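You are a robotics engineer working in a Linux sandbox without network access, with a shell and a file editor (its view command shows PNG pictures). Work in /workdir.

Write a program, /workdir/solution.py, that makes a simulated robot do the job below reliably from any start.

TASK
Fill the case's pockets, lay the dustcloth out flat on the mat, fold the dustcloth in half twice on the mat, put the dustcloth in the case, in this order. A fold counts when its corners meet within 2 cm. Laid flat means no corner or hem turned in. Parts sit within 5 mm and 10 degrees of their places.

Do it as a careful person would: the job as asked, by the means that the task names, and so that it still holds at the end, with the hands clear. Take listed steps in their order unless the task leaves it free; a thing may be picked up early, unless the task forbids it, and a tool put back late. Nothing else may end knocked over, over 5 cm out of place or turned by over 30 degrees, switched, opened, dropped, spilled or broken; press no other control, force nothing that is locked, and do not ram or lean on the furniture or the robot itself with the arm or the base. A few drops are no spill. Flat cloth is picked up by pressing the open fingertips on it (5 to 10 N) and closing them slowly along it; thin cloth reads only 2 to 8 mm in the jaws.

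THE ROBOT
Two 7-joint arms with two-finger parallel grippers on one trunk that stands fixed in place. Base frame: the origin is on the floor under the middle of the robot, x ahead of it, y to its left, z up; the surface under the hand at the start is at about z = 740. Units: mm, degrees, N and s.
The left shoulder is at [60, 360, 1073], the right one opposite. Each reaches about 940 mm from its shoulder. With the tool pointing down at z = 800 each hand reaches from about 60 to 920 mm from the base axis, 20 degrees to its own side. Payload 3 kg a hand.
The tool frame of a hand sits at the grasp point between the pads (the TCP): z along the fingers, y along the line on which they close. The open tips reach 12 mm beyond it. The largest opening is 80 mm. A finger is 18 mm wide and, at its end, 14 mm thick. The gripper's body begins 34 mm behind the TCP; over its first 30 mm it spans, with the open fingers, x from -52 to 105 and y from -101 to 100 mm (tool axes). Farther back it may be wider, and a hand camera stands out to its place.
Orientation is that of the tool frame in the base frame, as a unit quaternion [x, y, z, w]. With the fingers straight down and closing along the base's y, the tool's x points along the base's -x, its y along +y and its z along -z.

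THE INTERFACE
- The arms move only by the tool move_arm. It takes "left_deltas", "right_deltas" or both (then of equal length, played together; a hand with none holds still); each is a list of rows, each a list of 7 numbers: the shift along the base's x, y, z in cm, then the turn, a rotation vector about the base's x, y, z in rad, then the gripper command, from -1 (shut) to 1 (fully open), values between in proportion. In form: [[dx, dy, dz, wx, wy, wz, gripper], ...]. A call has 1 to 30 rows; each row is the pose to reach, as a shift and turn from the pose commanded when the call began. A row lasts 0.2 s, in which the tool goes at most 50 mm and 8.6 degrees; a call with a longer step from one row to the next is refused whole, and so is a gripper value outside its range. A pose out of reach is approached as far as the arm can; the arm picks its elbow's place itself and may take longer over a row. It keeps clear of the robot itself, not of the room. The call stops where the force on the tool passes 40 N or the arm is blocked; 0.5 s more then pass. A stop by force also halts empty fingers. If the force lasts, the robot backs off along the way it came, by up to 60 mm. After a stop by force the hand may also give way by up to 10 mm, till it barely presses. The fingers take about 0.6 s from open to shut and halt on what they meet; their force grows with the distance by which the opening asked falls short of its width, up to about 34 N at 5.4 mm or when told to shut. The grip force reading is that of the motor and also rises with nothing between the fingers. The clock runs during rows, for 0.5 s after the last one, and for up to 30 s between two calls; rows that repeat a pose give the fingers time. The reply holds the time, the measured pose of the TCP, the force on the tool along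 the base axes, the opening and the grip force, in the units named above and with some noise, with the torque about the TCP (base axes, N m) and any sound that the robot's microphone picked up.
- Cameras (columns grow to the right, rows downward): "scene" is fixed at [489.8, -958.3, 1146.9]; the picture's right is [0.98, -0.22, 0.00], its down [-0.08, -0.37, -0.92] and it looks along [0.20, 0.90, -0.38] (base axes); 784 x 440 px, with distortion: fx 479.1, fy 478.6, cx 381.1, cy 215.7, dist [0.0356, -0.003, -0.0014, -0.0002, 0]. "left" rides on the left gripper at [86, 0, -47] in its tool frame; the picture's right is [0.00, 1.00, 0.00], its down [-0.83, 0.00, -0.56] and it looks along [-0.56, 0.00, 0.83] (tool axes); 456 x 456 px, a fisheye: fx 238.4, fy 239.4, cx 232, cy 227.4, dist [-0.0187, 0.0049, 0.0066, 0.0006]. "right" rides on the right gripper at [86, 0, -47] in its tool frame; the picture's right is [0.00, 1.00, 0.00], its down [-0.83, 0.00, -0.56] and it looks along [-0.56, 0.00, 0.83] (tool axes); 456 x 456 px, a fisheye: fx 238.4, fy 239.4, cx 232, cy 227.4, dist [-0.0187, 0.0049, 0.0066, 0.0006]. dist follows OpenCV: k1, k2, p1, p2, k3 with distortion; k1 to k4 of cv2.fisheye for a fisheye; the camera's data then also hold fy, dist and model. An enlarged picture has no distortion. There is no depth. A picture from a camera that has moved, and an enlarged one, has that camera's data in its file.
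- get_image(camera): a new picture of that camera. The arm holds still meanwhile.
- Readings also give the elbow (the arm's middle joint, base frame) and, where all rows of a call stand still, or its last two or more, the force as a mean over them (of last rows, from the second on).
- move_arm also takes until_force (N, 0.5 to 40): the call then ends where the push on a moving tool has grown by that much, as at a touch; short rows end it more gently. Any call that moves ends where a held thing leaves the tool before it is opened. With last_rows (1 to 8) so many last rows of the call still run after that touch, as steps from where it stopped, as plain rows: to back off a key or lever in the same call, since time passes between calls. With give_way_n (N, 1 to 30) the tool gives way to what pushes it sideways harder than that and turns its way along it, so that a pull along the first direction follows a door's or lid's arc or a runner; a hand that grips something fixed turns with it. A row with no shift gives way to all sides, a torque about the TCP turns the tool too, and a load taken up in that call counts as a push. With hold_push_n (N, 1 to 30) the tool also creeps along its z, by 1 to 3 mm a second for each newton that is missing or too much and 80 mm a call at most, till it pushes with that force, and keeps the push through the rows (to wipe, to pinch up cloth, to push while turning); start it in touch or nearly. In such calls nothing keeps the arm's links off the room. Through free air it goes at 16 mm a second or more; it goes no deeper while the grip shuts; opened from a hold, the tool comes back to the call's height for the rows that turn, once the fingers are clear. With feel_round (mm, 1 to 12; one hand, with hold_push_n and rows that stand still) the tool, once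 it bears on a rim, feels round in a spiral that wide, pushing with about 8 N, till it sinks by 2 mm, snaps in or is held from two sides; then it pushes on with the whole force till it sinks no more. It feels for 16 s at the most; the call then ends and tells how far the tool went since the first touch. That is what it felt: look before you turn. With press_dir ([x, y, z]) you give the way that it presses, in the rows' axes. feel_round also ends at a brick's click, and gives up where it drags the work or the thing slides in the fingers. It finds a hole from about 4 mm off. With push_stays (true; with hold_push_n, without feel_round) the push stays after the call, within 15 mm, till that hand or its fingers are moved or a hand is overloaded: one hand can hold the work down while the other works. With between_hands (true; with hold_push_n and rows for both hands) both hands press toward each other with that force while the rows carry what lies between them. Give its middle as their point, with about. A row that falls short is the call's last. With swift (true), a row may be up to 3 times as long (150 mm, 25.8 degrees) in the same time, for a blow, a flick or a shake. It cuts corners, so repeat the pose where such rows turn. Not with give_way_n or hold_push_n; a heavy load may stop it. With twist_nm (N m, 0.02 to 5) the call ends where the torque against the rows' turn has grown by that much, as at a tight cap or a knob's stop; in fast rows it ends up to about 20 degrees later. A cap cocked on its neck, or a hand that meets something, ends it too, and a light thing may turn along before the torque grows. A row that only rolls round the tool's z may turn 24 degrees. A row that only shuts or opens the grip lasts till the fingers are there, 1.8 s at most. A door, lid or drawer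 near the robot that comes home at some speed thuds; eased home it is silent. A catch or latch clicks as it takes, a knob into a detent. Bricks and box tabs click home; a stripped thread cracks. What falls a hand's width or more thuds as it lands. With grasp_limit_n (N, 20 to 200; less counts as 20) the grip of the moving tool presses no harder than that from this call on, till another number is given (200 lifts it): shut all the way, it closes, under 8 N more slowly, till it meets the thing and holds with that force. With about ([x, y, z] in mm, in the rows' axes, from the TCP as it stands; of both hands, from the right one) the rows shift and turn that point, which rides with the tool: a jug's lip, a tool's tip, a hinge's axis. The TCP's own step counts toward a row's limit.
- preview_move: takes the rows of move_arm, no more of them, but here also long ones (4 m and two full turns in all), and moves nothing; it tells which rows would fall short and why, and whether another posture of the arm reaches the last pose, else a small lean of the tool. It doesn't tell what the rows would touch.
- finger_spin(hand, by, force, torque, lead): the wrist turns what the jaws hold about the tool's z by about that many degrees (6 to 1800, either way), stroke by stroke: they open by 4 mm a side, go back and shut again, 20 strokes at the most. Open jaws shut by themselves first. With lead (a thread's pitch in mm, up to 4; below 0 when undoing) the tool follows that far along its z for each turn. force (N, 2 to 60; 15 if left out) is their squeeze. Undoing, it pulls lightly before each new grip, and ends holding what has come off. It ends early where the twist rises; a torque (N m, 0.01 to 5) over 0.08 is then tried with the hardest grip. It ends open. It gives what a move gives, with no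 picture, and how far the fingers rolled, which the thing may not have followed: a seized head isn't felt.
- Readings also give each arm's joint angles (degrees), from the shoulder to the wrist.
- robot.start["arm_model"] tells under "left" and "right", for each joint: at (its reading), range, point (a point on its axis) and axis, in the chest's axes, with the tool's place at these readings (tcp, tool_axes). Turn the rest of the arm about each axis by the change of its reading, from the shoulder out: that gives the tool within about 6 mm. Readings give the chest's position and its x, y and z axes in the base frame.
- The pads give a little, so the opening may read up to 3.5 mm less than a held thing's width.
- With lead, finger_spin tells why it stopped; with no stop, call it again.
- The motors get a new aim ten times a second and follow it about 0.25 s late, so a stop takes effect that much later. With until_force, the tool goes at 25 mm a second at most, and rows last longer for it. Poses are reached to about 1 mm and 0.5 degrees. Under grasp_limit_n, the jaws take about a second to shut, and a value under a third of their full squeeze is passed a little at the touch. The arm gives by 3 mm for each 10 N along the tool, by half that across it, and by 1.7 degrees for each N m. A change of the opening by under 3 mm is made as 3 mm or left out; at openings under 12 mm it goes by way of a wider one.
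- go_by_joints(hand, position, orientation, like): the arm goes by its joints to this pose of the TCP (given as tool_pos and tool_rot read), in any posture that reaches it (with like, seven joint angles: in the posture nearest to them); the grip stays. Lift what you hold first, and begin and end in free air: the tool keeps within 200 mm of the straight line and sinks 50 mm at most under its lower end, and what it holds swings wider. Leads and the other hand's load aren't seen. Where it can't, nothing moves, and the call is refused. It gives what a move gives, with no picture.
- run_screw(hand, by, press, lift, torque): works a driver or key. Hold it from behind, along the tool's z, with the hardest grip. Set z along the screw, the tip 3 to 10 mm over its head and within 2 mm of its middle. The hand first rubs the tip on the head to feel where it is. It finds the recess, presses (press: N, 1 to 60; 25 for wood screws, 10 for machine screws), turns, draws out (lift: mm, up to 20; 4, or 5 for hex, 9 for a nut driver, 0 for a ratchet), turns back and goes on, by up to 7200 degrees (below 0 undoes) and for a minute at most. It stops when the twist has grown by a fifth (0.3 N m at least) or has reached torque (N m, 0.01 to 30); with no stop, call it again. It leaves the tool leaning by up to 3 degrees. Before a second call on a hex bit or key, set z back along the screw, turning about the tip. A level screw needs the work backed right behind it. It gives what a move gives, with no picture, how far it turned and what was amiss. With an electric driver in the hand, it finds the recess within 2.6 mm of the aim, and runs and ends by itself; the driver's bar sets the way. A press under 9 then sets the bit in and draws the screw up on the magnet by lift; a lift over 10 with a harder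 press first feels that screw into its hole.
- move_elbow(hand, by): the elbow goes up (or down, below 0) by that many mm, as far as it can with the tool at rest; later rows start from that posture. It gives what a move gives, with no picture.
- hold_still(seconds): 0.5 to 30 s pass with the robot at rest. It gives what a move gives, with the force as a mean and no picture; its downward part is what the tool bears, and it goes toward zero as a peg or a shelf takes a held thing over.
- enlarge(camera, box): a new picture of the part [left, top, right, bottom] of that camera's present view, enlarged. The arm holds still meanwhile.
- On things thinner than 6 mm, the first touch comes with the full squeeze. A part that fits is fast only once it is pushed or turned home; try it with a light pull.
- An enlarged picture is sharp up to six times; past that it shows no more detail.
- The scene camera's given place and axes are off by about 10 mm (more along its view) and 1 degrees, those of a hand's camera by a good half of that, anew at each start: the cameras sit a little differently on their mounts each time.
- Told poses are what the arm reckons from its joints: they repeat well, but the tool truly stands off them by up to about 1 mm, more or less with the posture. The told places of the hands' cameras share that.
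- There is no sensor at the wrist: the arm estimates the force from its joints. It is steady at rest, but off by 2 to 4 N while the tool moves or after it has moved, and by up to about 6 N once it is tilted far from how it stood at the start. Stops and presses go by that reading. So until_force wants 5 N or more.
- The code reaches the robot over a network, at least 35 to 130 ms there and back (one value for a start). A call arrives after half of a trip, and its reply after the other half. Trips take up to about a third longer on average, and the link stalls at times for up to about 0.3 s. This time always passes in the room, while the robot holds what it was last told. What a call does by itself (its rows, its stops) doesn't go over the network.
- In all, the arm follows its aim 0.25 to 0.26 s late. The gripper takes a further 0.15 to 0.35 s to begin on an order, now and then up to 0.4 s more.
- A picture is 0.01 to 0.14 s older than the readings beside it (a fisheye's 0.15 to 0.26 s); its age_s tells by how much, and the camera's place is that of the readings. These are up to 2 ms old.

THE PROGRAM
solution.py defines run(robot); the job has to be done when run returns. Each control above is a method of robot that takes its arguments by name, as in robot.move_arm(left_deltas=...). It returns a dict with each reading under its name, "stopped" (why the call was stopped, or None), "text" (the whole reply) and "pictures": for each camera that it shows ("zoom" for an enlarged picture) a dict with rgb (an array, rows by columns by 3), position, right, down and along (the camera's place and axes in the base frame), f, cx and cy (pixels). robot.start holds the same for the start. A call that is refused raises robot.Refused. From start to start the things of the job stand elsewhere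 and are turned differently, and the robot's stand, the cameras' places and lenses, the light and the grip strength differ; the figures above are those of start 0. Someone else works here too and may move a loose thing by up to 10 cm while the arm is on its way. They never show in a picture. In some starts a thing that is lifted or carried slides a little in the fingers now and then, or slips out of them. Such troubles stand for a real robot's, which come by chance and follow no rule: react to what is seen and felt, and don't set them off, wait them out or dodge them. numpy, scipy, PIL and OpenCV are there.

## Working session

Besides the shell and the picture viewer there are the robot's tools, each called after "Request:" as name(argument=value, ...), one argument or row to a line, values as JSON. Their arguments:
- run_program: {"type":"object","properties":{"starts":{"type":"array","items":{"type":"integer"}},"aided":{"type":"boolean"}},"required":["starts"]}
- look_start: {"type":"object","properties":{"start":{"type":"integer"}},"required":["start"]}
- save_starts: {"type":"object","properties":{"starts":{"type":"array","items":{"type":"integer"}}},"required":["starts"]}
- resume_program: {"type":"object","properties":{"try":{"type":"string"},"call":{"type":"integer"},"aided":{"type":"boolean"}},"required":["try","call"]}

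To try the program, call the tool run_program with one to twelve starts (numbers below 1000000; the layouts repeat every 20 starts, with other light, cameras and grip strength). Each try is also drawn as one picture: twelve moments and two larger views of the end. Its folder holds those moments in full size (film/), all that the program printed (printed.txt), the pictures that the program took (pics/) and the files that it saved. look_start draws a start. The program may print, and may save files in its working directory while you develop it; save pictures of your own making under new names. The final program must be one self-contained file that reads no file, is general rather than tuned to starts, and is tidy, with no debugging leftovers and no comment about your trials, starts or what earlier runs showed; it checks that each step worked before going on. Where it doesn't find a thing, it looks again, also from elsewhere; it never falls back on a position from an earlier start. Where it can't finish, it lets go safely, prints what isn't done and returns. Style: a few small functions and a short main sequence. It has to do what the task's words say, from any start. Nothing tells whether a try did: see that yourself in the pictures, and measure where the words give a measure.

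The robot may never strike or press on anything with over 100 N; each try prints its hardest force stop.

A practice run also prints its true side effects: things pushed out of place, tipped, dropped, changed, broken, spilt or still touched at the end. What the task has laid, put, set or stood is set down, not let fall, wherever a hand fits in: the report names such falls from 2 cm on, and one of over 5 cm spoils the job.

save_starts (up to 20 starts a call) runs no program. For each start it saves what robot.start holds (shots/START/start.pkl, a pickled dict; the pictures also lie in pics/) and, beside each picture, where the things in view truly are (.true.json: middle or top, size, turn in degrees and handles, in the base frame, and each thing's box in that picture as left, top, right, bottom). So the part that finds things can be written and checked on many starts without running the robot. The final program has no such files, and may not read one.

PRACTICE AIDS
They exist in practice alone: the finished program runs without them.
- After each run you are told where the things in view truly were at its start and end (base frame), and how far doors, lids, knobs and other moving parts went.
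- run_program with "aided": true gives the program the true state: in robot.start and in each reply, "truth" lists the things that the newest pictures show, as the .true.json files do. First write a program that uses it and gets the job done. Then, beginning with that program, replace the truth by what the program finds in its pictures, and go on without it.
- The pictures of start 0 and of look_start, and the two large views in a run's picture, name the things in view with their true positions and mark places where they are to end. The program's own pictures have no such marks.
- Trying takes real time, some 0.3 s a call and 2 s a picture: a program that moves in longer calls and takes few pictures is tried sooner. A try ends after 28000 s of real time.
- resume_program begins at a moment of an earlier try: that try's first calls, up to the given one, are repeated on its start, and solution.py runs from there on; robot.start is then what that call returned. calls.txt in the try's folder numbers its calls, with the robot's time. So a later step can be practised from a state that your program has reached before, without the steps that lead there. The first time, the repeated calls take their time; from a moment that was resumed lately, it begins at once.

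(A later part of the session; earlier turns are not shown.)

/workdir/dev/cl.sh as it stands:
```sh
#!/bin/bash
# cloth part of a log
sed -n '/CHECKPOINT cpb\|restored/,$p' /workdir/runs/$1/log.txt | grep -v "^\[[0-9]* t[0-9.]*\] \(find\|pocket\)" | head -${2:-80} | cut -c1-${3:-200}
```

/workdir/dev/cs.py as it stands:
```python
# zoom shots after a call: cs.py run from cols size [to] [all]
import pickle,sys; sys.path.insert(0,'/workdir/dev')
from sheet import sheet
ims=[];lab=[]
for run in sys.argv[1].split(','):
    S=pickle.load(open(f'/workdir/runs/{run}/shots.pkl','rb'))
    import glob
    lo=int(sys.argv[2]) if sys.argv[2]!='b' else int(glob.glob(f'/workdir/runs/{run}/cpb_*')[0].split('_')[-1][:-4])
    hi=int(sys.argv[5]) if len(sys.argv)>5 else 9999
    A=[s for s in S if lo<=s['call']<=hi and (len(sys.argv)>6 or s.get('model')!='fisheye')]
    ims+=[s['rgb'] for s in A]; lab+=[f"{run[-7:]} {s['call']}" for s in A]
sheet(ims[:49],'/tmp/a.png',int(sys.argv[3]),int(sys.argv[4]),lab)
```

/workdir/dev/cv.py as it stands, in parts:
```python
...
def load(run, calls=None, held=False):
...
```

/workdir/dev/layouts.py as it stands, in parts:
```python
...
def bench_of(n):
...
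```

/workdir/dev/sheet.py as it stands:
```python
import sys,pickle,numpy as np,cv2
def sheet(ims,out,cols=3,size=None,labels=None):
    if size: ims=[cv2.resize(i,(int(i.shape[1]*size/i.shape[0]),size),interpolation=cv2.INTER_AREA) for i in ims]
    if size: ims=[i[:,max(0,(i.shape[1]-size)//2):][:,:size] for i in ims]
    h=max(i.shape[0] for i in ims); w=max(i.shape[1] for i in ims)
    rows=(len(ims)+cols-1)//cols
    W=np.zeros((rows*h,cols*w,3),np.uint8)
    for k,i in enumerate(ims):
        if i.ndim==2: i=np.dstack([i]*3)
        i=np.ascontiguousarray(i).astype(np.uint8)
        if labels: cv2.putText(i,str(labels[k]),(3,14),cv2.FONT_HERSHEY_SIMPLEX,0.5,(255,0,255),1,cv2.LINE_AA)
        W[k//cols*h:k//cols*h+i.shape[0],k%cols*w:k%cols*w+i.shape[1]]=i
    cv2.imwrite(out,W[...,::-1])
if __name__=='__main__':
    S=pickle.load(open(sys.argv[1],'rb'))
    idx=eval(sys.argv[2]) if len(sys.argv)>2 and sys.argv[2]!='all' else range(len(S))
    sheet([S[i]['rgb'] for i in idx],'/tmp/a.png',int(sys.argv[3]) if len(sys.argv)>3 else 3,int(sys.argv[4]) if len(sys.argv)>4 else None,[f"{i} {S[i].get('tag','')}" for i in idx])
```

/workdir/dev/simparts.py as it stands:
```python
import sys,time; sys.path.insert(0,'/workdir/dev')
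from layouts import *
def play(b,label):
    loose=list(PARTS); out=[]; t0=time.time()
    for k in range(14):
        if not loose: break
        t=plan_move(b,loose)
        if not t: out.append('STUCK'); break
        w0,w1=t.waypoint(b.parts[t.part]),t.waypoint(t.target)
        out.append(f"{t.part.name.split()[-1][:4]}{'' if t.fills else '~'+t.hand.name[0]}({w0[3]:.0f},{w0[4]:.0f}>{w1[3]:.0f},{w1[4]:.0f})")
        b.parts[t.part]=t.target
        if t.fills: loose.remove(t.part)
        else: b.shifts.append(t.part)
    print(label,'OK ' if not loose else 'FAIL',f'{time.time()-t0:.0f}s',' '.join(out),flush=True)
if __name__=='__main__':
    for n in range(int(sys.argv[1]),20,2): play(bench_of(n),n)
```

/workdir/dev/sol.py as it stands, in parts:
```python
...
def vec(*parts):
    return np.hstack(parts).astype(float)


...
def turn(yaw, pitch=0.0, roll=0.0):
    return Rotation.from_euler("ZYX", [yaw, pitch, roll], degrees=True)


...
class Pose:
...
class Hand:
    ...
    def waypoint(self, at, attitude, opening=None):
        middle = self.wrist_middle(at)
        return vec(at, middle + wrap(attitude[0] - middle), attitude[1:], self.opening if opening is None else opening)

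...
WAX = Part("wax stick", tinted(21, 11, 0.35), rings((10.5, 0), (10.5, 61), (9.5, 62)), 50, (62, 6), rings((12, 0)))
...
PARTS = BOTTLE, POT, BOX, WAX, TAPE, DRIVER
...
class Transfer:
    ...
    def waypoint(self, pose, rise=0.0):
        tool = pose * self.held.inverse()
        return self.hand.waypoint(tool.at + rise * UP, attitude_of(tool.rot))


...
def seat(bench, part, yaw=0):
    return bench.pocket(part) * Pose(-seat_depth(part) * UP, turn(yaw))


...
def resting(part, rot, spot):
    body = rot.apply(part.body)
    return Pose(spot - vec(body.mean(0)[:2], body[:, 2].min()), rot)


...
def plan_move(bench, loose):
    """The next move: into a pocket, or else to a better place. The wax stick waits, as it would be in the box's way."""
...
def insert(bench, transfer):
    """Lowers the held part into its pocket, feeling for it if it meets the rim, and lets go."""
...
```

```bash
cd /workdir && cat dev/src/20_things.py; grep -n "" runs/111_start6/log.txt | sed -n '1,400p' | cut -c1-190 | awk 'NR>20' | head -90
```

```text
# ---------------------------------------------------------------- the things and how they look

TABLE_Z = 740.0
MAT_SIZE, MAT_THICKNESS = (360, 420), 2.0
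CASE_SIZE, POCKET_DEPTH = (350, 250, 46), 14.0
BAY_MIDDLE, BAY_SIZE = vec(-74, 0, 4), (192, 240)


def tinted(middle, spread, least_saturation):
    """A test for a hue; a strictness above 1 asks for more saturation."""
    return lambda hue, saturation, value, strictness=1: (
        (np.abs(wrap(hue - middle)) < spread) & (saturation > least_saturation * strictness))


def white(hue, saturation, value, strictness=1):
    return (saturation < 0.22) & (value > 0.5 + 0.8 * strictness)


table_green = tinted(130, 45, 0.11)
case_blue = tinted(212, 25, 0.2)
pocket_yellow = tinted(44, 24, 0.3)
STRICTNESS = 1, 1.35, 1.8


@dataclass(eq=False)
class Part:
    """A part as it stands in its pocket, from the middle of its foot: shape has the colour, rest has not."""
    name: str
    colour: object
    shape: np.ndarray
    grip_height: float
    pocket_at: tuple
    pocket: np.ndarray
    rest: np.ndarray = None

    @property
    def body(self):
        return self.shape if self.rest is None else np.vstack([self.shape, self.rest])

    @property
    def is_round(self):
        return len(self.pocket) > 8


BOTTLE = Part("thread lock bottle", tinted(0, 13, 0.3), rings((13, 0), (13, 48)), 46,
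              (143, 12), rings((14.5, 0)), rings((6, 58), (2, 80)))
POT = Part("grease pot", white, rings((23, 32), (23, 41), (22, 42)), 33, (137, 85), rings((24.5, 0)), rings((21.5, 0)))
DRIVER = Part("short screwdriver", tinted(133, 25, 0.27),
              turn(30).apply(rings((11, 35), (16.5, 43), (16.5, 82), (11, 90), sides=6)), 76,
              (140.5, -70), rings((4, 0)), rings((1, 0), (2.7, 5)))
WAX = Part("wax stick", tinted(21, 11, 0.35), rings((10.5, 0), (10.5, 61), (9.5, 62)), 50, (62, 6), rings((12, 0)))
BOX = Part("bit box", tinted(49, 16, 0.28), np.vstack([block(34, 67, 26), block(31, 70, 26), block(31, 67, 28)]), 25,
           (62, -71.5), block(37, 73, 0))
TAPE = Part("tape roll", tinted(220, 18, 0.24), rings((27, 0), (27, 25)), 23, (62, 78.5), rings((28.5, 0)))
PARTS = BOTTLE, POT, BOX, WAX, TAPE, DRIVER
COMPASS = heading(np.arange(0, 360, 10))


def blobs(mask, least=20):
    outlines, _ = cv2.findContours(cv2.morphologyEx(mask.astype(np.uint8), cv2.MORPH_OPEN, disc(1)),
                                   cv2.RETR_EXTERNAL, cv2.CHAIN_APPROX_NONE)
    return [outline[:, 0] for outline in outlines if cv2.contourArea(outline) > least]


def reach_gaps(view, points, outline, level):
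    """By how much the points' silhouette reaches beyond an outline on that level, in each compass direction."""
    return (view.cast(points, level) @ COMPASS.T).max(0) - (outline @ COMPASS.T).max(0)


def fit_silhouette(view, shape, guess, outline_px):
    """Slides and turns a shape about the vertical till its silhouette fits an outline. Gives its pose and the misfit."""
    middle = guess(shape.mean(0))
    outline = view.on_level(outline_px, middle[2])
    start = (outline.min(0) + outline.max(0)) / 2

    def moved(x):
        return Pose(start + vec(x[:2], 0), turn(x[2])) * Pose(guess.at - middle, guess.rot)

    def gaps(x):
        return reach_gaps(view, moved(x)(shape), outline, middle[2]) + x[3]

    fit = np.zeros(4)
    for scale in (3, 0.6):
        fit = least_squares(lambda x: vec(gaps(x), x[2] / 60, 3 * x[3]), fit, loss="cauchy", f_scale=scale,
                            x_scale=[1, 1, 3, 1], max_nfev=25).x
    return moved(fit), np.abs(gaps(fit)).mean() + abs(fit[3]) / 3


def stances(part, z, long_way, seated):
    """The poses in which a part may rest on a level, given the bearing of its silhouette's long side."""
    rots = [turn(long_way + 90)] if seated or part is not DRIVER else []
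    if not seated:
        rots += [turn(long_way + way, 90) for way in {POT: (0, 90, 180, 270), BOX: (), TAPE: ()}.get(part, (0,))]
    return [Pose((z - rot.apply(part.body)[:, 2].min()) * UP, rot) for rot in rots]


def is_upright(pose):
    return pose.rot.apply(UP)[2] > 0.7


def tip_first(view, part, pose):
    """The pose of a lying part, turned end for end if its bright tip shows at the other end."""
    middle, tip = part.shape.mean(0), part.rest.mean(0)
    other = pose * Pose(2 * middle, turn(0, 0, 180))
    line = np.linspace(0.75 * tip + 0.25 * middle, tip, 12)[None]
    return max(pose, other, key=lambda p: view.sample(p(line)).min(-1).mean())


def is_lettered(view, outline):
    inside = view.rgb[..., 0][grown(filled_hull(view.rgb.shape, outline), -len(outline) / 50)]
    return len(inside) > 0 and np.percentile(inside, 4) < 0.65 * np.median(inside)


def find_part(view, part, floor, near=None, seated=False):
    """The pose of the part that best fits a blob of its colour, or None. floor gives the level under a point."""
    colours, fits = view.colours(), []
    for strictness in STRICTNESS:
        for outline in blobs(part.colour(*colours, strictness)):
            z = floor(view.on_level(outline, TABLE_Z + CASE_SIZE[2] + 10).mean(0))
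            middle, sides, angle = cv2.minAreaRect(np.float32(view.on_level(outline, z + 20)[:, :2]))
            may_be_pocket = part is BOX and z > TABLE_Z + 10 and not is_lettered(view, outline)
            if 15 < min(sides) and max(sides) < 130 and (near is None or norm(near[:2] - middle) < 40) and not may_be_pocket:
                for stance in stances(part, z, angle + 90 * (sides[1] > sides[0]), seated):
                    shape = part.body if part is POT and not is_upright(stance) else part.shape
                    pose, misfit = fit_silhouette(view, shape, stance, outline)
                    fits.append((misfit + 0.5 * (not is_upright(pose) and part is not DRIVER), pose))
    misfit, pose = min(fits, key=lambda fit: fit[0], default=(np.inf, None))
    say("find", part.name, len(fits), misfit, pose and pose.at, pose and pose.yaw, pose and is_upright(pose))
    if misfit > 2.2:
        return None
    return tip_first(view, part, pose) if part in (BOTTLE, DRIVER) and not is_upright(pose) else pose


def find_pocket(view, part, expected):
    """The pose of the part's empty pocket, if the view shows it near the expected one."""
    hue, saturation, value = view.colours()
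    yellow_rim = Pose(expected.at - (part is POT) * POCKET_DEPTH * UP, expected.rot)
    fits = [fit_silhouette(view, part.pocket, yellow_rim, outline) for strictness in STRICTNESS
            for outline in blobs(pocket_yellow(hue, saturation, value, strictness) | (part is DRIVER) & (value < 0.5))
            if norm(view.on_level(outline, expected.at[2]).mean(0) - expected.at) < 20]
    pose, misfit = min(fits, key=lambda fit: fit[1], default=(None, np.inf))
    say("pocket", part.name, len(fits), misfit, pose and pose.at, pose and pose.yaw, "expected", expected.at)
    if misfit > 1.2:
        return None
    return Pose(vec(pose.at[:2], expected.at[2]), expected.rot if part.is_round else pose.rot)


def match_pattern(plan, evidence, pattern, yaws):
    """The pose on a plan that best lays a pattern over the evidence, both being lists of signed images, and its score."""
    best = -np.inf, None
    for yaw in yaws:
        patch = Plan(vec(0, 0, 0), 300, 300, plan.cell)
        score = sum(cv2.filter2D(np.float32(image), -1, np.float32(kernel / np.abs(kernel).sum()), borderType=cv2.BORDER_CONSTANT)
                    for image, kernel in zip(evidence, pattern(patch, turn(yaw))))
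        _, top, _, px = cv2.minMaxLoc(score)
        best = max(best, (top / len(evidence), Pose(plan.world(px), turn(yaw))), key=lambda item: item[0])
    return best[::-1]


def signed(view, plan, colour):
    """+1 where the plan has the colour, -1 where it has not, 0 where it isn't seen."""
    return (2.0 * colour(*view.colours(plan)) - 1) * view.clear(plan.points)


def with_rim(mask, width):
    return grown(mask, -1) * 1.0 - (grown(mask, width) & ~grown(mask, 1))


def find_mat(view):
    def pattern(patch, rot):
        inside = patch.footprint(rot.apply(block(*MAT_SIZE, 0)))
        return [-with_rim(inside, 6) * ~grown(inside, -10)]

    plan = Plan(vec(760, 0, TABLE_Z + MAT_THICKNESS), 420, 700, 3)
    pose, score = match_pattern(plan, [signed(view, plan, table_green)], pattern, np.arange(-20, 21, 2))
    return pose if score > 0.45 else None


def find_case(view):
    """The case's pose, with the origin in the middle of its underside."""
    def pattern(patch, rot):
        pockets = np.any([patch.footprint(rot.apply(part.pocket + vec(part.pocket_at, 0))) for part in PARTS], 0)
        outside = patch.footprint(rot.apply(block(*CASE_SIZE)))
        bay = patch.footprint(rot.apply(block(*BAY_SIZE, 0) + BAY_MIDDLE))
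        return with_rim(pockets, 4), with_rim(bay, 8) * ~grown(bay, -10), -with_rim(outside, 5) * ~grown(outside, -6)

    plan = Plan(vec(760, -100, TABLE_Z + CASE_SIZE[2]), 420, 700, 2.5)
    evidence = [signed(view, plan, colour) for colour in (pocket_yellow, case_blue, table_green)]
    pose, score = match_pattern(plan, evidence, pattern, np.arange(-40, 41, 4))
    pose, score = match_pattern(plan, evidence, pattern, pose.yaw + np.arange(-3, 4))
    return Pose(pose.at - CASE_SIZE[2] * UP, pose.rot) if score > 0.35 else None


def find_table_end(view, start, way):
    """How far the green table top goes on from a point in a compass direction, or None."""
    steps = np.arange(0, 400, 0.5)
    band = start + steps[:, None, None] * heading(way) + np.arange(-150, 150, 4)[:, None] * heading(way + 90)
    rgb = view.sample(band) / view.grey
    green = np.median(rgb[..., 1] - rgb[..., 0], 1)
    level = np.maximum.accumulate(green)
    beyond = steps[(green < level / 2) & (level > 0.08)]
    return beyond[0] if len(beyond) else None
21:[68 t94.9] find bit box 11 0.4 [ 778.4 -149.4  742. ] 175.9 True
22:[68 t94.9] find wax stick 6 0.4 [815.9  -6.4 742. ] 135.0 True
23:[68 t94.9] find tape roll 8 0.3 [691.9  76.5 742. ] -145.0 True
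24:[68 t94.9] find short screwdriver 4 0.6 [712.1 -86.4 756.3] 131.2 False
25:[68 t94.9] plan grease pot True right [ 590.7 -172.6  775.     5.    20.    -0.    38. ] [ 886.  -325.9  805.   -29.    20.    -0.    38. ]
26:[71 t102.3] find grease pot 15 0.0 [ 592.7 -171.   742. ] -135.0 True
27:[71 t102.3] take grease pot [ 592.7 -171.   742. ] [594.0, -171.0, 763.0] [ 592.7 -171.   775.    -0.    20.    -0.    38. ]
28:[75 t110.0] gripped 44.1 45.8 [ 0.1 -0.6  0.3] [ 0.5  0.6 -1.2]
29:   [stop] 76 stopped in row 7 (right hand): the held thing left the tool; the comma [-1.3, -1.8, 0.2] [-0.3, 0.5, -1.2]
30:[76 t111.8] mishap stopped in row 7 (right hand): the held thing left the tool; the commanded pose is now the measured one
31:[80 t117.8] find grease pot 80 1.0 [ 670.1 -235.4  742. ] -95.0 True
32:[80 t117.8] find bit box 11 0.4 [ 778.4 -149.5  742. ] 175.3 True
33:[80 t117.8] find wax stick 6 0.3 [815.6  -6.1 742. ] 145.0 True
34:[80 t117.8] find tape roll 10 0.4 [691.7  76.7 742. ] -145.0 True
35:[80 t117.8] find short screwdriver 3 0.8 [711.3 -86.5 756.3] 123.7 False
36:[80 t117.8] plan grease pot True right [ 670.1 -235.4  775.   -65.    20.     0.    67.8] [ 886.  -325.9  805.   -29.    20.     0.    67.8]
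37:[83 t126.1] find grease pot 15 0.0 [ 670.7 -233.6  742. ] 115.0 True
38:[83 t126.1] take grease pot [ 670.7 -233.6  742. ] [673.0, -234.0, 763.0] [ 670.7 -233.6  775.   -50.    20.    -0.    67.8]
39:[87 t133.8] gripped 44.1 45.8 [-0.3  0.1  0. ] [1.5 2.7 1.9]
40:[90 t137.1] pocket grease pot 3 0.2 [ 886.8 -325.8  772. ] 5.0 expected [ 886.  -325.9  786. ]
41:[94 t142.4] insert grease pot depth 10.6 aimed 14.0 [ 0.1 -0.3  3.4] [ 0.6 -1.2  2.8] [ 886.6 -325.6  805.   -29.    19.8   -0.     0. ]
42:[98 t148.0] find grease pot 4 0.0 [ 886.8 -327.   772. ] 165.0 True
43:[98 t148.0] seated? grease pot [ 0.  -1.2  0. ] ([889.0, -327.0, 793.0], 0)
44:[98 t148.0] elbow right -60.1
45:[99 t149.4] elbow right -33.9 [  -4.6   44.1    8.8   90.7  -27.3   23.  -146.4]
46:[102 t153.8] find bit box 11 0.4 [ 778.4 -149.6  742. ] 175.1 True
47:[102 t153.8] find wax stick 6 0.4 [815.6  -6.4 742. ] 125.0 True
48:[102 t153.8] find tape roll 5 0.4 [691.7  76.5 742. ] -145.0 True
49:[102 t153.8] find short screwdriver 4 0.8 [710.6 -86.9 756.3] 97.1 False
50:[102 t153.8] plan bit box True right [ 778.4 -149.6  767.    -4.9   20.    -0.    57.8] [ 814.6 -483.5  797.     1.    20.    -0.    57.8]
51:[105 t158.0] find bit box 3 0.1 [ 777.1 -149.5  742. ] 176.1 True
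52:[105 t158.0] take bit box [ 777.1 -149.5  742. ] [779.0, -149.0, 756.0] [ 777.1 -149.5  767.    -3.9   20.    -0.    57.8]
53:[109 t164.7] gripped 69.6 70.0 [-0.   0.2 -0.1] [ 1.4  0.2 -1. ]
54:[112 t169.2] pocket bit box 3 0.2 [ 812.4 -482.7  786. ] 0.1 expected [ 814.6 -483.5  786. ]
55:[112 t169.2] elbow right -71.5
56:[113 t170.3] elbow right -48.1 [ -28.1   37.1   17.8  106.7  -15.6   19.  -182.7]
57:[117 t175.3] insert bit box depth 8.5 aimed 8.8 [0.2 0.5 0.3] [ 0.   0.3 -1.7] [ 812.4 -482.7  802.1    0.2   20.    -0.3    0. ]
58:[121 t180.8] find bit box 3 0.1 [ 812.1 -482.8  772. ] 179.7 True
59:[121 t180.8] seated? bit box [-0.3 -0.1  0. ] ([814.0, -482.0, 786.0], 0)
60:[124 t185.3] find wax stick 6 0.4 [815.7  -6.2 742. ] 125.0 True
61:[124 t185.3] find tape roll 4 0.4 [691.8  76.7 742. ] -165.0 True
62:[124 t185.3] find short screwdriver 3 0.7 [712.8 -85.4 756.3] 141.3 False
63:[124 t185.3] plan wax stick True right [815.7  -6.2 792.    5.   20.   -0.   80. ] [ 812.3 -405.2  822.   -29.9   20.    -0.    80. ]
64:[127 t188.9] find wax stick 6 0.1 [814.4  -7.8 742. ] 155.0 True
65:[127 t188.9] take wax stick [814.4  -7.8 742. ] [816.0, -7.0, 773.0] [814.4  -7.8 792.    5.   20.   -0.   80. ]
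66:[131 t194.4] gripped 19.7 21.0 [0.9 0.1 0.5] [-1.9 -0.2  0.5]
67:[134 t199.0] pocket wax stick 3 6.3 [ 805.6 -387.   786. ] 0.0 expected [ 812.3 -405.2  786. ]
68:[140 t207.8] pocket wax stick 3 0.2 [ 812.1 -455.5  786. ] 5.0 expected [ 813.5 -455.1  786. ]
69:[142 t211.6] mishap a pose was out of reach
70:   [stop] 143 stopped in row 9 (right hand): the held thing left the tool; the comma [-0.3, -1.0, 2.4] [-0.4, 0.3, -1.6]
71:   [text] 143 ['heard: thu..heard: thud']
72:[147 t219.6] find wax stick 6 0.8 [ 818.5 -236.6  752.5] 71.6 False
73:[147 t219.6] find tape roll 6 0.4 [691.8  76.5 742. ] -145.0 True
74:[147 t219.6] find short screwdriver 3 0.7 [711.9 -86.4 756.3] 120.3 False
75:[147 t219.6] plan tape roll True right [691.8  76.5 765.   20.   20.   -0.   43. ] [ 804.6 -383.4  795.   -39.    20.    -0.    43. ]
76:[150 t224.8] find tape roll 3 0.1 [691.2  75.6 742. ] -119.8 True
77:[150 t224.8] take tape roll [691.2  75.6 742. ] [693.0, 76.0, 754.0] [691.2  75.6 765.   15.2  20.   -0.   43. ]
78:[154 t232.9] gripped 51.9 53.8 [-0.1  0.2  0.8] [ 0.7 -1.  -1.6]
79:[157 t237.7] pocket tape roll 3 5.7 [ 805.8 -382.5  786. ] 5.0 expected [ 804.6 -383.4  786. ]
80:[163 t248.0] pocket tape roll 3 0.0 [ 804.  -310.6  786. ] 3.9 expected [ 804.2 -311.9  786. ]
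81:[167 t253.2] insert tape roll depth 8.4 aimed 7.9 [-0.   0.7 -0.5] [ 0.6 -0.7 -1.2] [ 804.  -310.6  801.9  -43.2   20.1    0.     0. ]
82:[171 t258.5] find tape roll 3 0.2 [ 803.  -310.7  772. ] -100.1 True
83:[171 t258.5] seated? tape roll [-1.  -0.1  0. ] ([805.0, -310.0, 784.0], 0)
84:[174 t263.4] find wax stick 10 0.9 [ 818.8 -236.7  752.5] 90.0 False
85:[174 t263.4] find short screwdriver 3 0.6 [711.6 -86.6 756.3] 129.8 False
86:[174 t263.4] plan short screwdriver True right [666.2 -25.6 762.  -53.3  50.   -0.   65.8] [ 884.5 -461.1  827.  -123.   -40.     0.    65.8]
87:[177 t270.4] pocket short screwdriver 3 0.0 [ 886.2 -456.5  786. ] 4.3 expected [ 887.7 -456.3  786. ]
88:[180 t274.9] find short screwdriver 3 0.6 [710.9 -86.3 756.3] 126.9 False
89:[180 t274.9] take short screwdriver [710.9 -86.3 756.3] [686.0, -51.0, 756.0] [665.4 -25.3 762.  -53.3  35.    0.   65.8]
90:[180 t274.9] elbow right 100.0
91:[181 t277.3] elbow right 44.9 [ 57.1  52.8 -22.5  87.9 -40.4  54.7 -56.5]
92:[185 t283.9] gripped 31.9 33.0 [-0.3 -0.1 -0.1] [-0.2 -0.5 -0.8]
93:[189 t292.9] insert short screwdriver depth 34.4 aimed 35.0 [0.2 0.3 0.6] [ 5.  -0.4  0.1] [ 883.6 -461.4  827.2 -117.5  -55.     0.1    0. ]
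94:[193 t301.9] find short screwdriver 3 0.5 [ 885.3 -455.8  751. ] 171.9 True
95:[193 t301.9] seated? short screwdriver [-0.8  0.7  0. ] ([887.0, -455.0, 794.0], 0)
96:[196 t306.6] find wax stick 10 0.9 [ 818.7 -236.9  752.5] 71.6 False
97:[199 t312.9] find wax stick 10 0.8 [ 818.7 -236.6  752.5] 90.0 False
98:[202 t319.5] find wax stick 10 1.1 [ 818.9 -237.4  752.5] 56.3 False
99:[205 t326.1] find wax stick 10 0.9 [ 818.9 -237.   752.5] 76.0 False
100:[208 t333.1] find wax stick 10 0.8 [ 818.6 -237.   752.5] 76.0 False
101:[211 t339.9] find wax stick 10 0.9 [ 818.6 -237.2  752.5] 56.3 False
102:[214 t346.3] find wax stick 10 0.8 [ 818.8 -236.9  752.5] 56.3 False
103:[217 t352.8] find wax stick 10 1.0 [ 819.1 -237.   752.5] 135.0 False
104:[220 t359.2] find wax stick 10 0.9 [ 819.  -237.   752.5] 71.6 False
105:[223 t365.6] find wax stick 12 0.9 [ 818.8 -236.9  752.5] 90.0 False
106:[226 t372.0] find wax stick 10 0.8 [ 818.9 -236.6  752.5] 90.0 False
107:[229 t377.9] find wax stick 10 0.9 [ 818.9 -236.8  752.5] 76.0 False
108:[232 t384.2] find wax stick 10 0.9 [ 818.6 -236.9  752.5] 56.3 False
109:[235 t391.0] find wax stick 10 0.9 [ 818.7 -236.8  752.5] 135.0 False
110:[238 t397.4] find wax stick 10 0.8 [ 818.9 -236.8  752.5] 71.6 False
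```

```bash
cd /workdir && python3 dev/cs.py 111_start6 130 4 450 165 all; sed -n '131,147p' runs/111_start6/calls.txt | cut -c1-200; python3 - <<'E'
import pickle
S=pickle.load(open('/workdir/runs/111_start6/shots.pkl','rb'))
for s in S:
    if 120<s['call']<165:
        print(s['call'], [(t['name'],t['centre'],t.get('yaw')) for t in s['truth'] or [] if 'case' in t['name'] or 'wax' in t['name']], s['read']['right_tool_pos'], s['read']['right_joint angles'])
E
```

```text
131 194.4 s move_arm
132 197.9 s move_arm
133 199.0 s hold_still
134 199.0 s enlarge
135 201.4 s move_arm
136 202.4 s hold_still
137 202.5 s get_image
138 206.8 s move_arm
139 207.8 s hold_still
140 207.9 s enlarge
141 210.2 s move_arm
142 211.6 s move_arm
143 214.0 s move_arm
144 216.3 s move_arm
145 218.5 s move_arm
146 219.6 s hold_still
147 219.6 s get_imageTraceback (most recent call last):
  File "<stdin>", line 5, in <module>
KeyError: 'centre'
```

View /tmp/a.png

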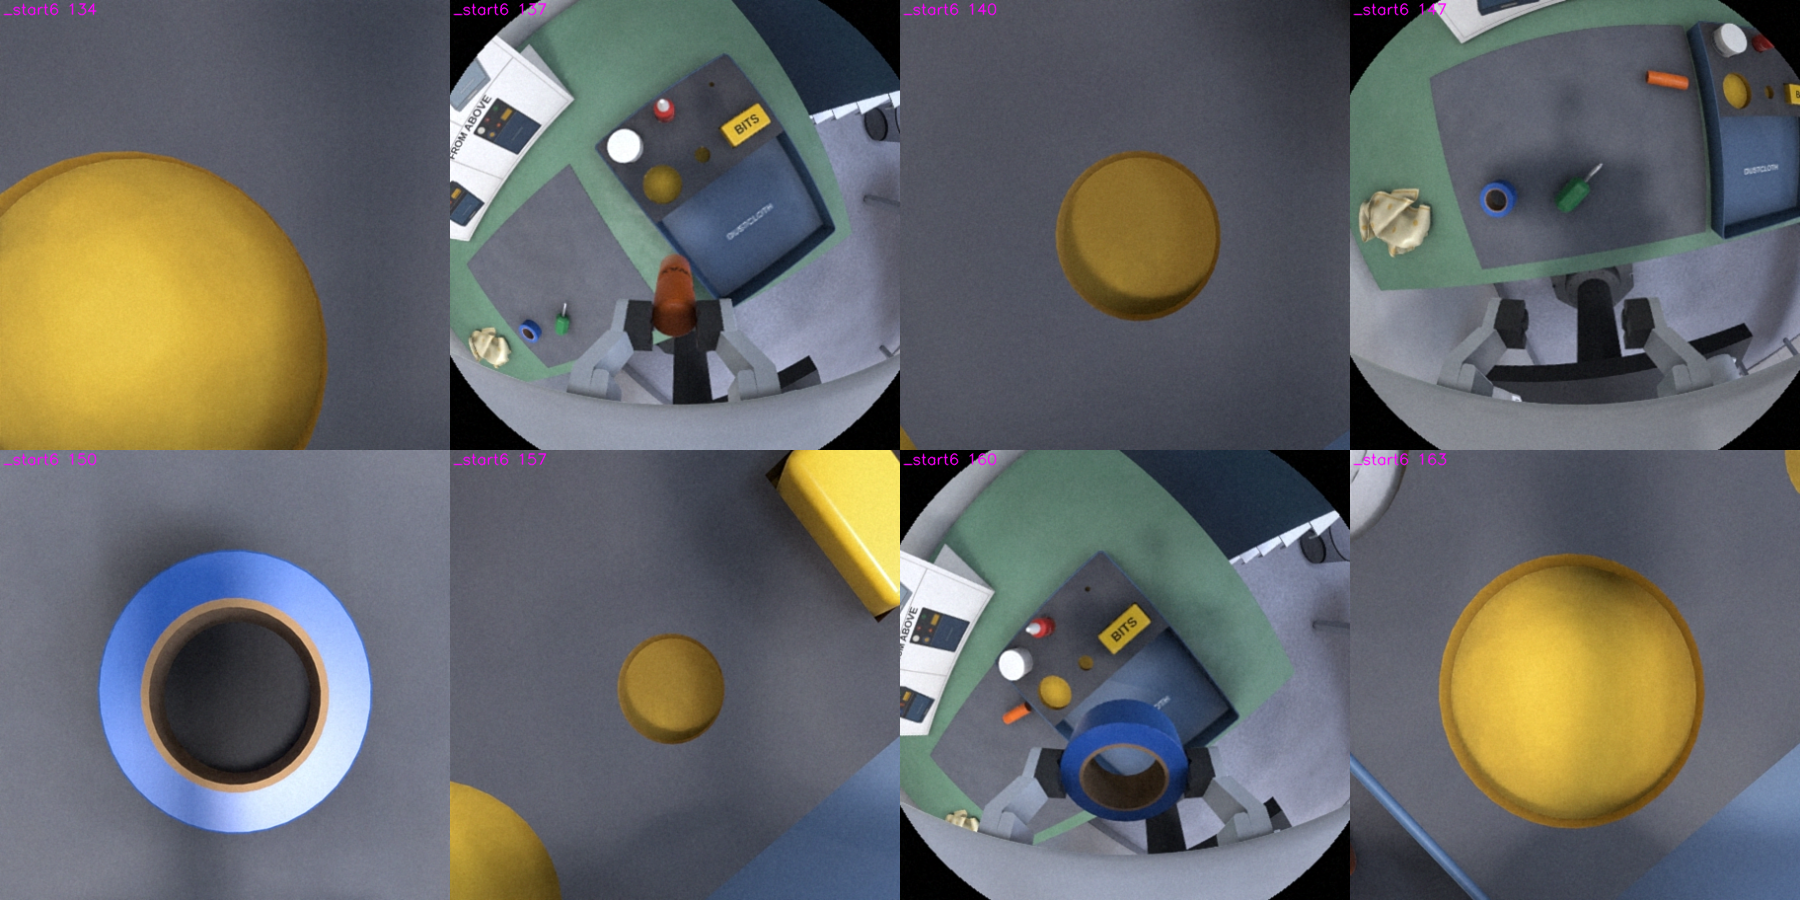

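```bash
cd /workdir && cat dev/simparts2.py | head -60; grep -n "" runs/111_start6/log.txt | sed -n '110,400p' | cut -c1-150 | tail -12; cat runs/111_start6/printed.txt | head
```

```text
import sys; sys.path.insert(0,'/workdir/dev')
from simparts import *
import simparts
def rnd(seed):
    r=np.random.default_rng(seed); b=bench_of(11 if seed%5==0 else 0); pts=[]
    for p in PARTS[::-1]:
        for _ in range(999):
            c=b.mat([r.uniform(-150,125),r.uniform(-175,170),0])
            if all(norm(c-q)>(85 if i==0 else 62) for i,q in enumerate(pts)): break
        pts.append(c)
        rot=turn(r.uniform(-100,-30)+180,90) if p is DRIVER else turn(r.uniform(0,360))
        if seed%2 and p is (BOTTLE,POT,WAX,DRIVER)[seed//2%4]: rot=turn(r.uniform(0,360),90)
        b.parts[p]=resting(p,rot,c)
    return b
for n in range(int(sys.argv[1]),int(sys.argv[2])): play(rnd(n),n)
110:[238 t397.4] find wax stick 10 0.8 [ 818.9 -236.8  752.5] 71.6 False
111:[241 t404.2] find wax stick 10 0.9 [ 818.6 -236.6  752.5] 71.6 False
112:[244 t410.3] find wax stick 10 0.8 [ 819.  -237.1  752.5] 71.6 False
113:[247 t417.2] find wax stick 10 0.8 [ 819.2 -236.8  752.5] 90.0 False
114:[250 t423.9] find wax stick 10 0.9 [ 819.  -236.8  752.5] 45.0 False
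115:[250 t423.9] elbow left -109.6
116:[251 t428.2] elbow left -41.2 [-10.8 -28.8  14.  145.3   7.4  63.2  -1.6]
117:real 349 cpu 104
Not done: the pockets are not filled and the dustcloth is not stowed (not in its pocket: wax stick).
```

```bash
cd /workdir && cat dev/simparts.py; cat > /tmp/t1.py <<'E'
import sys; sys.path.insert(0,'/workdir/dev')
from simparts import *
b=bench_of(6)
b.case=Pose(vec(742,-393,740),turn(4.2))
for p in PARTS: b.parts[p]=seat(b,p,0)
for yaw in (80,100,-100,-80,0,45,135,180):
    b.parts[WAX]=resting(WAX,turn(yaw,90),vec(826,-206,742))
    t=plan_move(b,[WAX])
    print(yaw,b.parts[WAX].at.round(), t and (t.fills,t.hand.name,t.waypoint(b.parts[WAX]).round(),t.waypoint(t.target).round()))
E
timeout 250 python3 /tmp/t1.py
```

```text
import sys,time; sys.path.insert(0,'/workdir/dev')
from layouts import *
def play(b,label):
    loose=list(PARTS); out=[]; t0=time.time()
    for k in range(14):
        if not loose: break
        t=plan_move(b,loose)
        if not t: out.append('STUCK'); break
        w0,w1=t.waypoint(b.parts[t.part]),t.waypoint(t.target)
        out.append(f"{t.part.name.split()[-1][:4]}{'' if t.fills else '~'+t.hand.name[0]}({w0[3]:.0f},{w0[4]:.0f}>{w1[3]:.0f},{w1[4]:.0f})")
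        b.parts[t.part]=t.target
        if t.fills: loose.remove(t.part)
        else: b.shifts.append(t.part)
    print(label,'OK ' if not loose else 'FAIL',f'{time.time()-t0:.0f}s',' '.join(out),flush=True)
if __name__=='__main__':
    for n in range(int(sys.argv[1]),20,2): play(bench_of(n),n)
80 [ 819. -246.  752.] None
100 [ 833. -246.  752.] (False, 'right', array([ 824., -197.,  766., -260.,   -0.,  -15.,   80.]), array([ 682., -112.,  766., -250.,   -0.,  -15.,   80.]))
-100 [ 833. -166.  752.] None
-80 [ 819. -166.  752.] (False, 'right', array([ 828., -215.,  762.,  -80.,   20.,    0.,   80.]), array([ 682., -112.,  762., -250.,   20.,   -0.,   80.]))
0 [ 785. -206.  752.] None
45 [ 797. -235.  752.] (False, 'right', array([ 832., -200.,  766., -135.,   -0.,   15.,   80.]), array([ 677., -117.,  766.,  -20.,   -0.,   15.,   80.]))
135 [ 855. -235.  752.] (True, 'right', array([ 820., -200.,  762.,  -45.,   35.,   -0.,   80.]), array([ 795., -378.,  822., -206.,  -55.,    0.,   80.]))
180 [ 867. -206.  752.] (False, 'right', array([ 817., -206.,  766.,    0.,   -0.,  -15.,   80.]), array([ 677., -117.,  766.,  -20.,   -0.,  -15.,   80.]))
```

```bash
cd /workdir && for r in 111_start3 111_start7 111_start11; do echo == $r; dev/cl.sh $r 200 210 | grep -B2 -A1 "\[elbow\]\|\[text\]" | head -40; done
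```

```text
== 111_start3
[277 t543.4] shut 9 ('left', 2.2) ('right', 1.1)
[280 t551.7] stretch 321.1 335.1 2.2 1.1
   [elbow] 283 [57.2, 407.1, 1396.0] [34.0, -18.1, -26.9, 144.2, -10.3, 52.2, -105.1]
   [elbow] 284 [57.2, 407.1, 1396.0] [34.0, -18.1, -26.9, 144.2, -10.3, 52.2, -105.0]
[287 t567.2] cloth [621.4 -57.6 743. ] 63 ([[706, -243, 749], [722, 101, 743], [526, 126, 643], [508, -196, 641]], 0.66, [344, 424, 230, 221, 380, 323])
--
   [stop] 290 stopped in row 6 (right hand): the force on the tool passed its limit  [0.0, -0.5, 0.1] [-0.1, 3.3, 1.1] [726.9, 63.5, 758.0] [317.9, 204.1, 1199.0] [34.1, 52.9, -11.0, 94.9, -7.1, 13.6, -144.6] [
[290 t575.6] mishap stopped in row 6 (right hand): the force on the tool passed its limit at 40 N (the readings are from after the stop); the commanded pose is now the measured one
   [elbow] 292 [57.1, 407.2, 1396.1] [33.9, -18.1, -26.9, 144.3, -9.9, 52.2, -106.0]
   [elbow] 293 [57.8, 406.1, 1395.9] [33.9, -18.0, -26.9, 144.2, -9.9, 52.2, -106.0]
   [elbow] 294 [57.8, 406.1, 1395.9] [33.9, -18.0, -26.9, 144.2, -9.9, 52.2, -106.0]
   [elbow] 295 [57.8, 406.1, 1395.9] [33.8, -17.8, -26.7, 144.0, -10.1, 52.7, -105.5]
   [elbow] 296 [59.1, 406.2, 1395.9] [33.8, -17.8, -26.7, 144.0, -10.0, 52.7, -105.5]
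[299 t594.7] cloth [626.5 -48.1 743. ] 68 ([[706, -242, 748], [728, 101, 742], [527, 141, 667], [508, -184, 643]], 0.71, [344, 430, 232, 218, 373, 326])
--
[304 t615.1] shut 9 ('left', 2.0) ('right', 2.2)
[307 t622.1] stretch 333.8 338.5 2.0 2.2
   [text] 310 ['the left f..the left forearm leant on something, up to 8 N']
   [elbow] 310 [63.0, 432.1, 1391.9] [46.2, -20.3, -38.8, 143.6, -15.5, 53.7, -101.6]
   [text] 311 ['the left f..the left forearm leant on something, up to 7 N']
   [elbow] 311 [63.0, 432.1, 1391.9] [46.2, -20.3, -38.8, 143.6, -15.5, 53.7, -101.5]
[314 t636.9] cloth [626.8 -23.9 743. ] 68 ([[528, -208, 654], [513, 127, 646], [714, 164, 743], [734, -187, 743]], 0.71, [335, 425, 225, 226, 396, 352])
[314 t636.9] slide [ 710.8  163.   733.  -186. ] [ 871.5  145.   871.5 -205. ]
[314 t636.9] elbow left 71.9
   [elbow] 315 [59.0, 406.1, 1396.0] [34.1, -17.8, -27.0, 143.8, -9.8, 52.7, -105.8]
[315 t639.0] elbow left 45.6 [  34.1  -17.8  -27.   143.8   -9.8   52.7 -105.8]
--
[329 t672.8] shut 9 ('left', 2.0) ('right', 2.0)
[332 t680.0] stretch 318.1 320.7 2.0 2.0
   [elbow] 335 [58.9, 417.1, 1395.0] [38.9, -19.1, -31.7, 144.2, -12.4, 52.6, -103.8]
   [elbow] 336 [58.9, 417.1, 1395.0] [38.9, -19.0, -31.7, 144.2, -12.4, 52.6, -103.8]
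[339 t694.7] cloth [633.7 -22.3 743. ] 73 ([[534, -194, 657], [519, 139, 668], [739, 157, 743], [736, -196, 743]], 0.75, [334, 415, 220, 233, 406, 353])
--
[341 t701.6] press [-1.3 -0.9  4. ] [-2.1  2.1  6.5]
[342 t706.0] slid [-5.3  0.5  5.5] [-3.6  0.2  5.5]
   [elbow] 344 [57.8, 408.8, 1395.9] [35.1, -18.2, -27.8, 144.1, -10.8, 52.6, -105.0]
   [elbow] 345 [58.1, 408.0, 1396.2] [35.1, -18.1, -27.8, 144.0, -10.8, 52.6, -105.0]
[348 t712.2] cloth [719.3 -31.6 743. ] 101 ([[573, -205, 743], [590, 132, 750], [868, 146, 744], [838, -183, 743]], 0.97, [338, 459, 266, 278, 401, 330])
--
[358 t744.3] shut 9 ('left', 2.0)
== 111_start7
== 111_start11
[270 t520.5] elbow left -81.4
[271 t521.5] elbow left -62.8 [ 41.   25.6 -30.3 126.9   8.8  33.  -84.2]
   [elbow] 275 [59.0, 407.8, 1395.8] [35.2, -18.0, -28.2, 144.0, -10.4, 52.5, -105.4]
   [elbow] 276 [59.0, 407.8, 1395.8] [35.3, -18.0, -28.1, 143.9, -10.4, 52.6, -105.4]
[279 t531.3] cloth [642.3  92.8 743. ] 53 ([[573, -161, 747], [789, 101, 743], [581, 301, 746], [750, 59, 743]], 0.53, [340, 462, 282, 289, 57, 295])
--
[287 t560.9] shut 0 ('right', 2.7)
[290 t568.5] stretch 299.9 310.2 2.2 2.7
   [elbow] 293 [57.9, 404.0, 1397.1] [32.9, -17.8, -25.7, 144.0, -9.6, 52.4, -105.9]
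   [elbow] 294 [57.9, 404.0, 1397.1] [32.8, -17.8, -25.7, 144.0, -9.6, 52.4, -105.9]
[297 t583.1] cloth [725.1  85.4 743. ] 87 ([[869, -105, 748], [860, 236, 743], [594, 262, 748], [611, -87, 743]], 0.85, [341, 459, 259, 267, 408, 349])
--
[302 t603.1] shut 9 ('left', 2.2) ('right', 2.4)
[305 t610.2] stretch 322.0 333.4 2.2 2.4
   [elbow] 308 [65.0, 445.1, 1388.1] [51.1, -22.0, -43.4, 143.7, -18.6, 54.1, -99.0]
   [elbow] 309 [65.0, 445.1, 1388.1] [51.1, -22.0, -43.4, 143.7, -18.6, 54.1, -99.0]
[312 t624.9] cloth [632.1  63.1 743. ] 71 ([[732, -116, 755], [739, 233, 743], [528, 241, 656], [535, -101, 654]], 0.74, [349, 423, 222, 228, 401, 342])
[312 t624.9] slide [ 737.   231.   730.2 -121.8] [ 874.5  244.   874.5 -106. ]
[312 t624.9] elbow left 85.2
   [elbow] 313 [60.9, 424.2, 1392.9] [42.5, -19.5, -35.2, 143.9, -14.1, 53.1, -102.5]
[313 t626.8] elbow left 64.0 [  42.5  -19.5  -35.2  143.9  -14.1   53.1 -102.5]
[315 t632.6] press [-4.1 -0.1  5. ] [-1.2 -1.9  1.2]
[316 t637.2] slid [-5.5 -1.1  6. ] [-4.6 -1.7  4.5]
   [elbow] 318 [58.9, 413.0, 1395.0] [37.1, -18.5, -30.0, 144.0, -11.3, 52.7, -104.4]
   [elbow] 319 [59.0, 412.0, 1394.9] [37.1, -18.5, -29.9, 144.0, -11.3, 52.7, -104.4]
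[322 t643.0] cloth [719.2  70.6 743. ] 101 ([[877, -100, 750], [861, 245, 743], [566, 242, 745], [583, -106, 743]], 0.98, [345, 462, 294, 295, 448, 348])
--
[324 t649.6] press [-2.1 -0.1  3.4] [ 0.3 -2.1  2.4]
[325 t650.9] slid [-5.7  1.8  5.8] [-1.1  2.7  4.3]
   [elbow] 327 [59.8, 418.0, 1394.2] [39.7, -19.0, -32.4, 143.9, -13.1, 52.9, -103.4]
   [elbow] 328 [59.8, 418.0, 1394.2] [39.7, -19.0, -32.4, 143.9, -13.1, 52.9, -103.4]
[331 t657.3] cloth [725.6  69.9 743. ] 101 ([[876, -105, 749], [877, 238, 743], [583, 247, 745], [583, -105, 743]], 0.99, [343, 458, 293, 294, 452, 352])
[331 t657.3] flat? 5.4 [726.4  69.5 743. ] 0.2 -10.4
   [elbow] 332 [59.8, 418.0, 1394.2] [39.7, -19.0, -32.4, 143.9, -13.1, 52.9, -103.4]
[332 t659.1] CHECKPOINT cpflat 332
--
[334 t665.0] press [-2.4 -0.6  3.5] [ 0.2 -1.4  2.6]
[335 t667.4] slid [0.4 1.6 4.9] [ 4.3 -1.   5.4]
   [elbow] 337 [66.1, 450.1, 1387.1] [53.3, -22.7, -45.5, 143.6, -19.7, 54.2, -97.8]
   [elbow] 338 [66.1, 450.1, 1387.1] [53.3, -22.7, -45.5, 143.6, -19.7, 54.2, -97.8]
```

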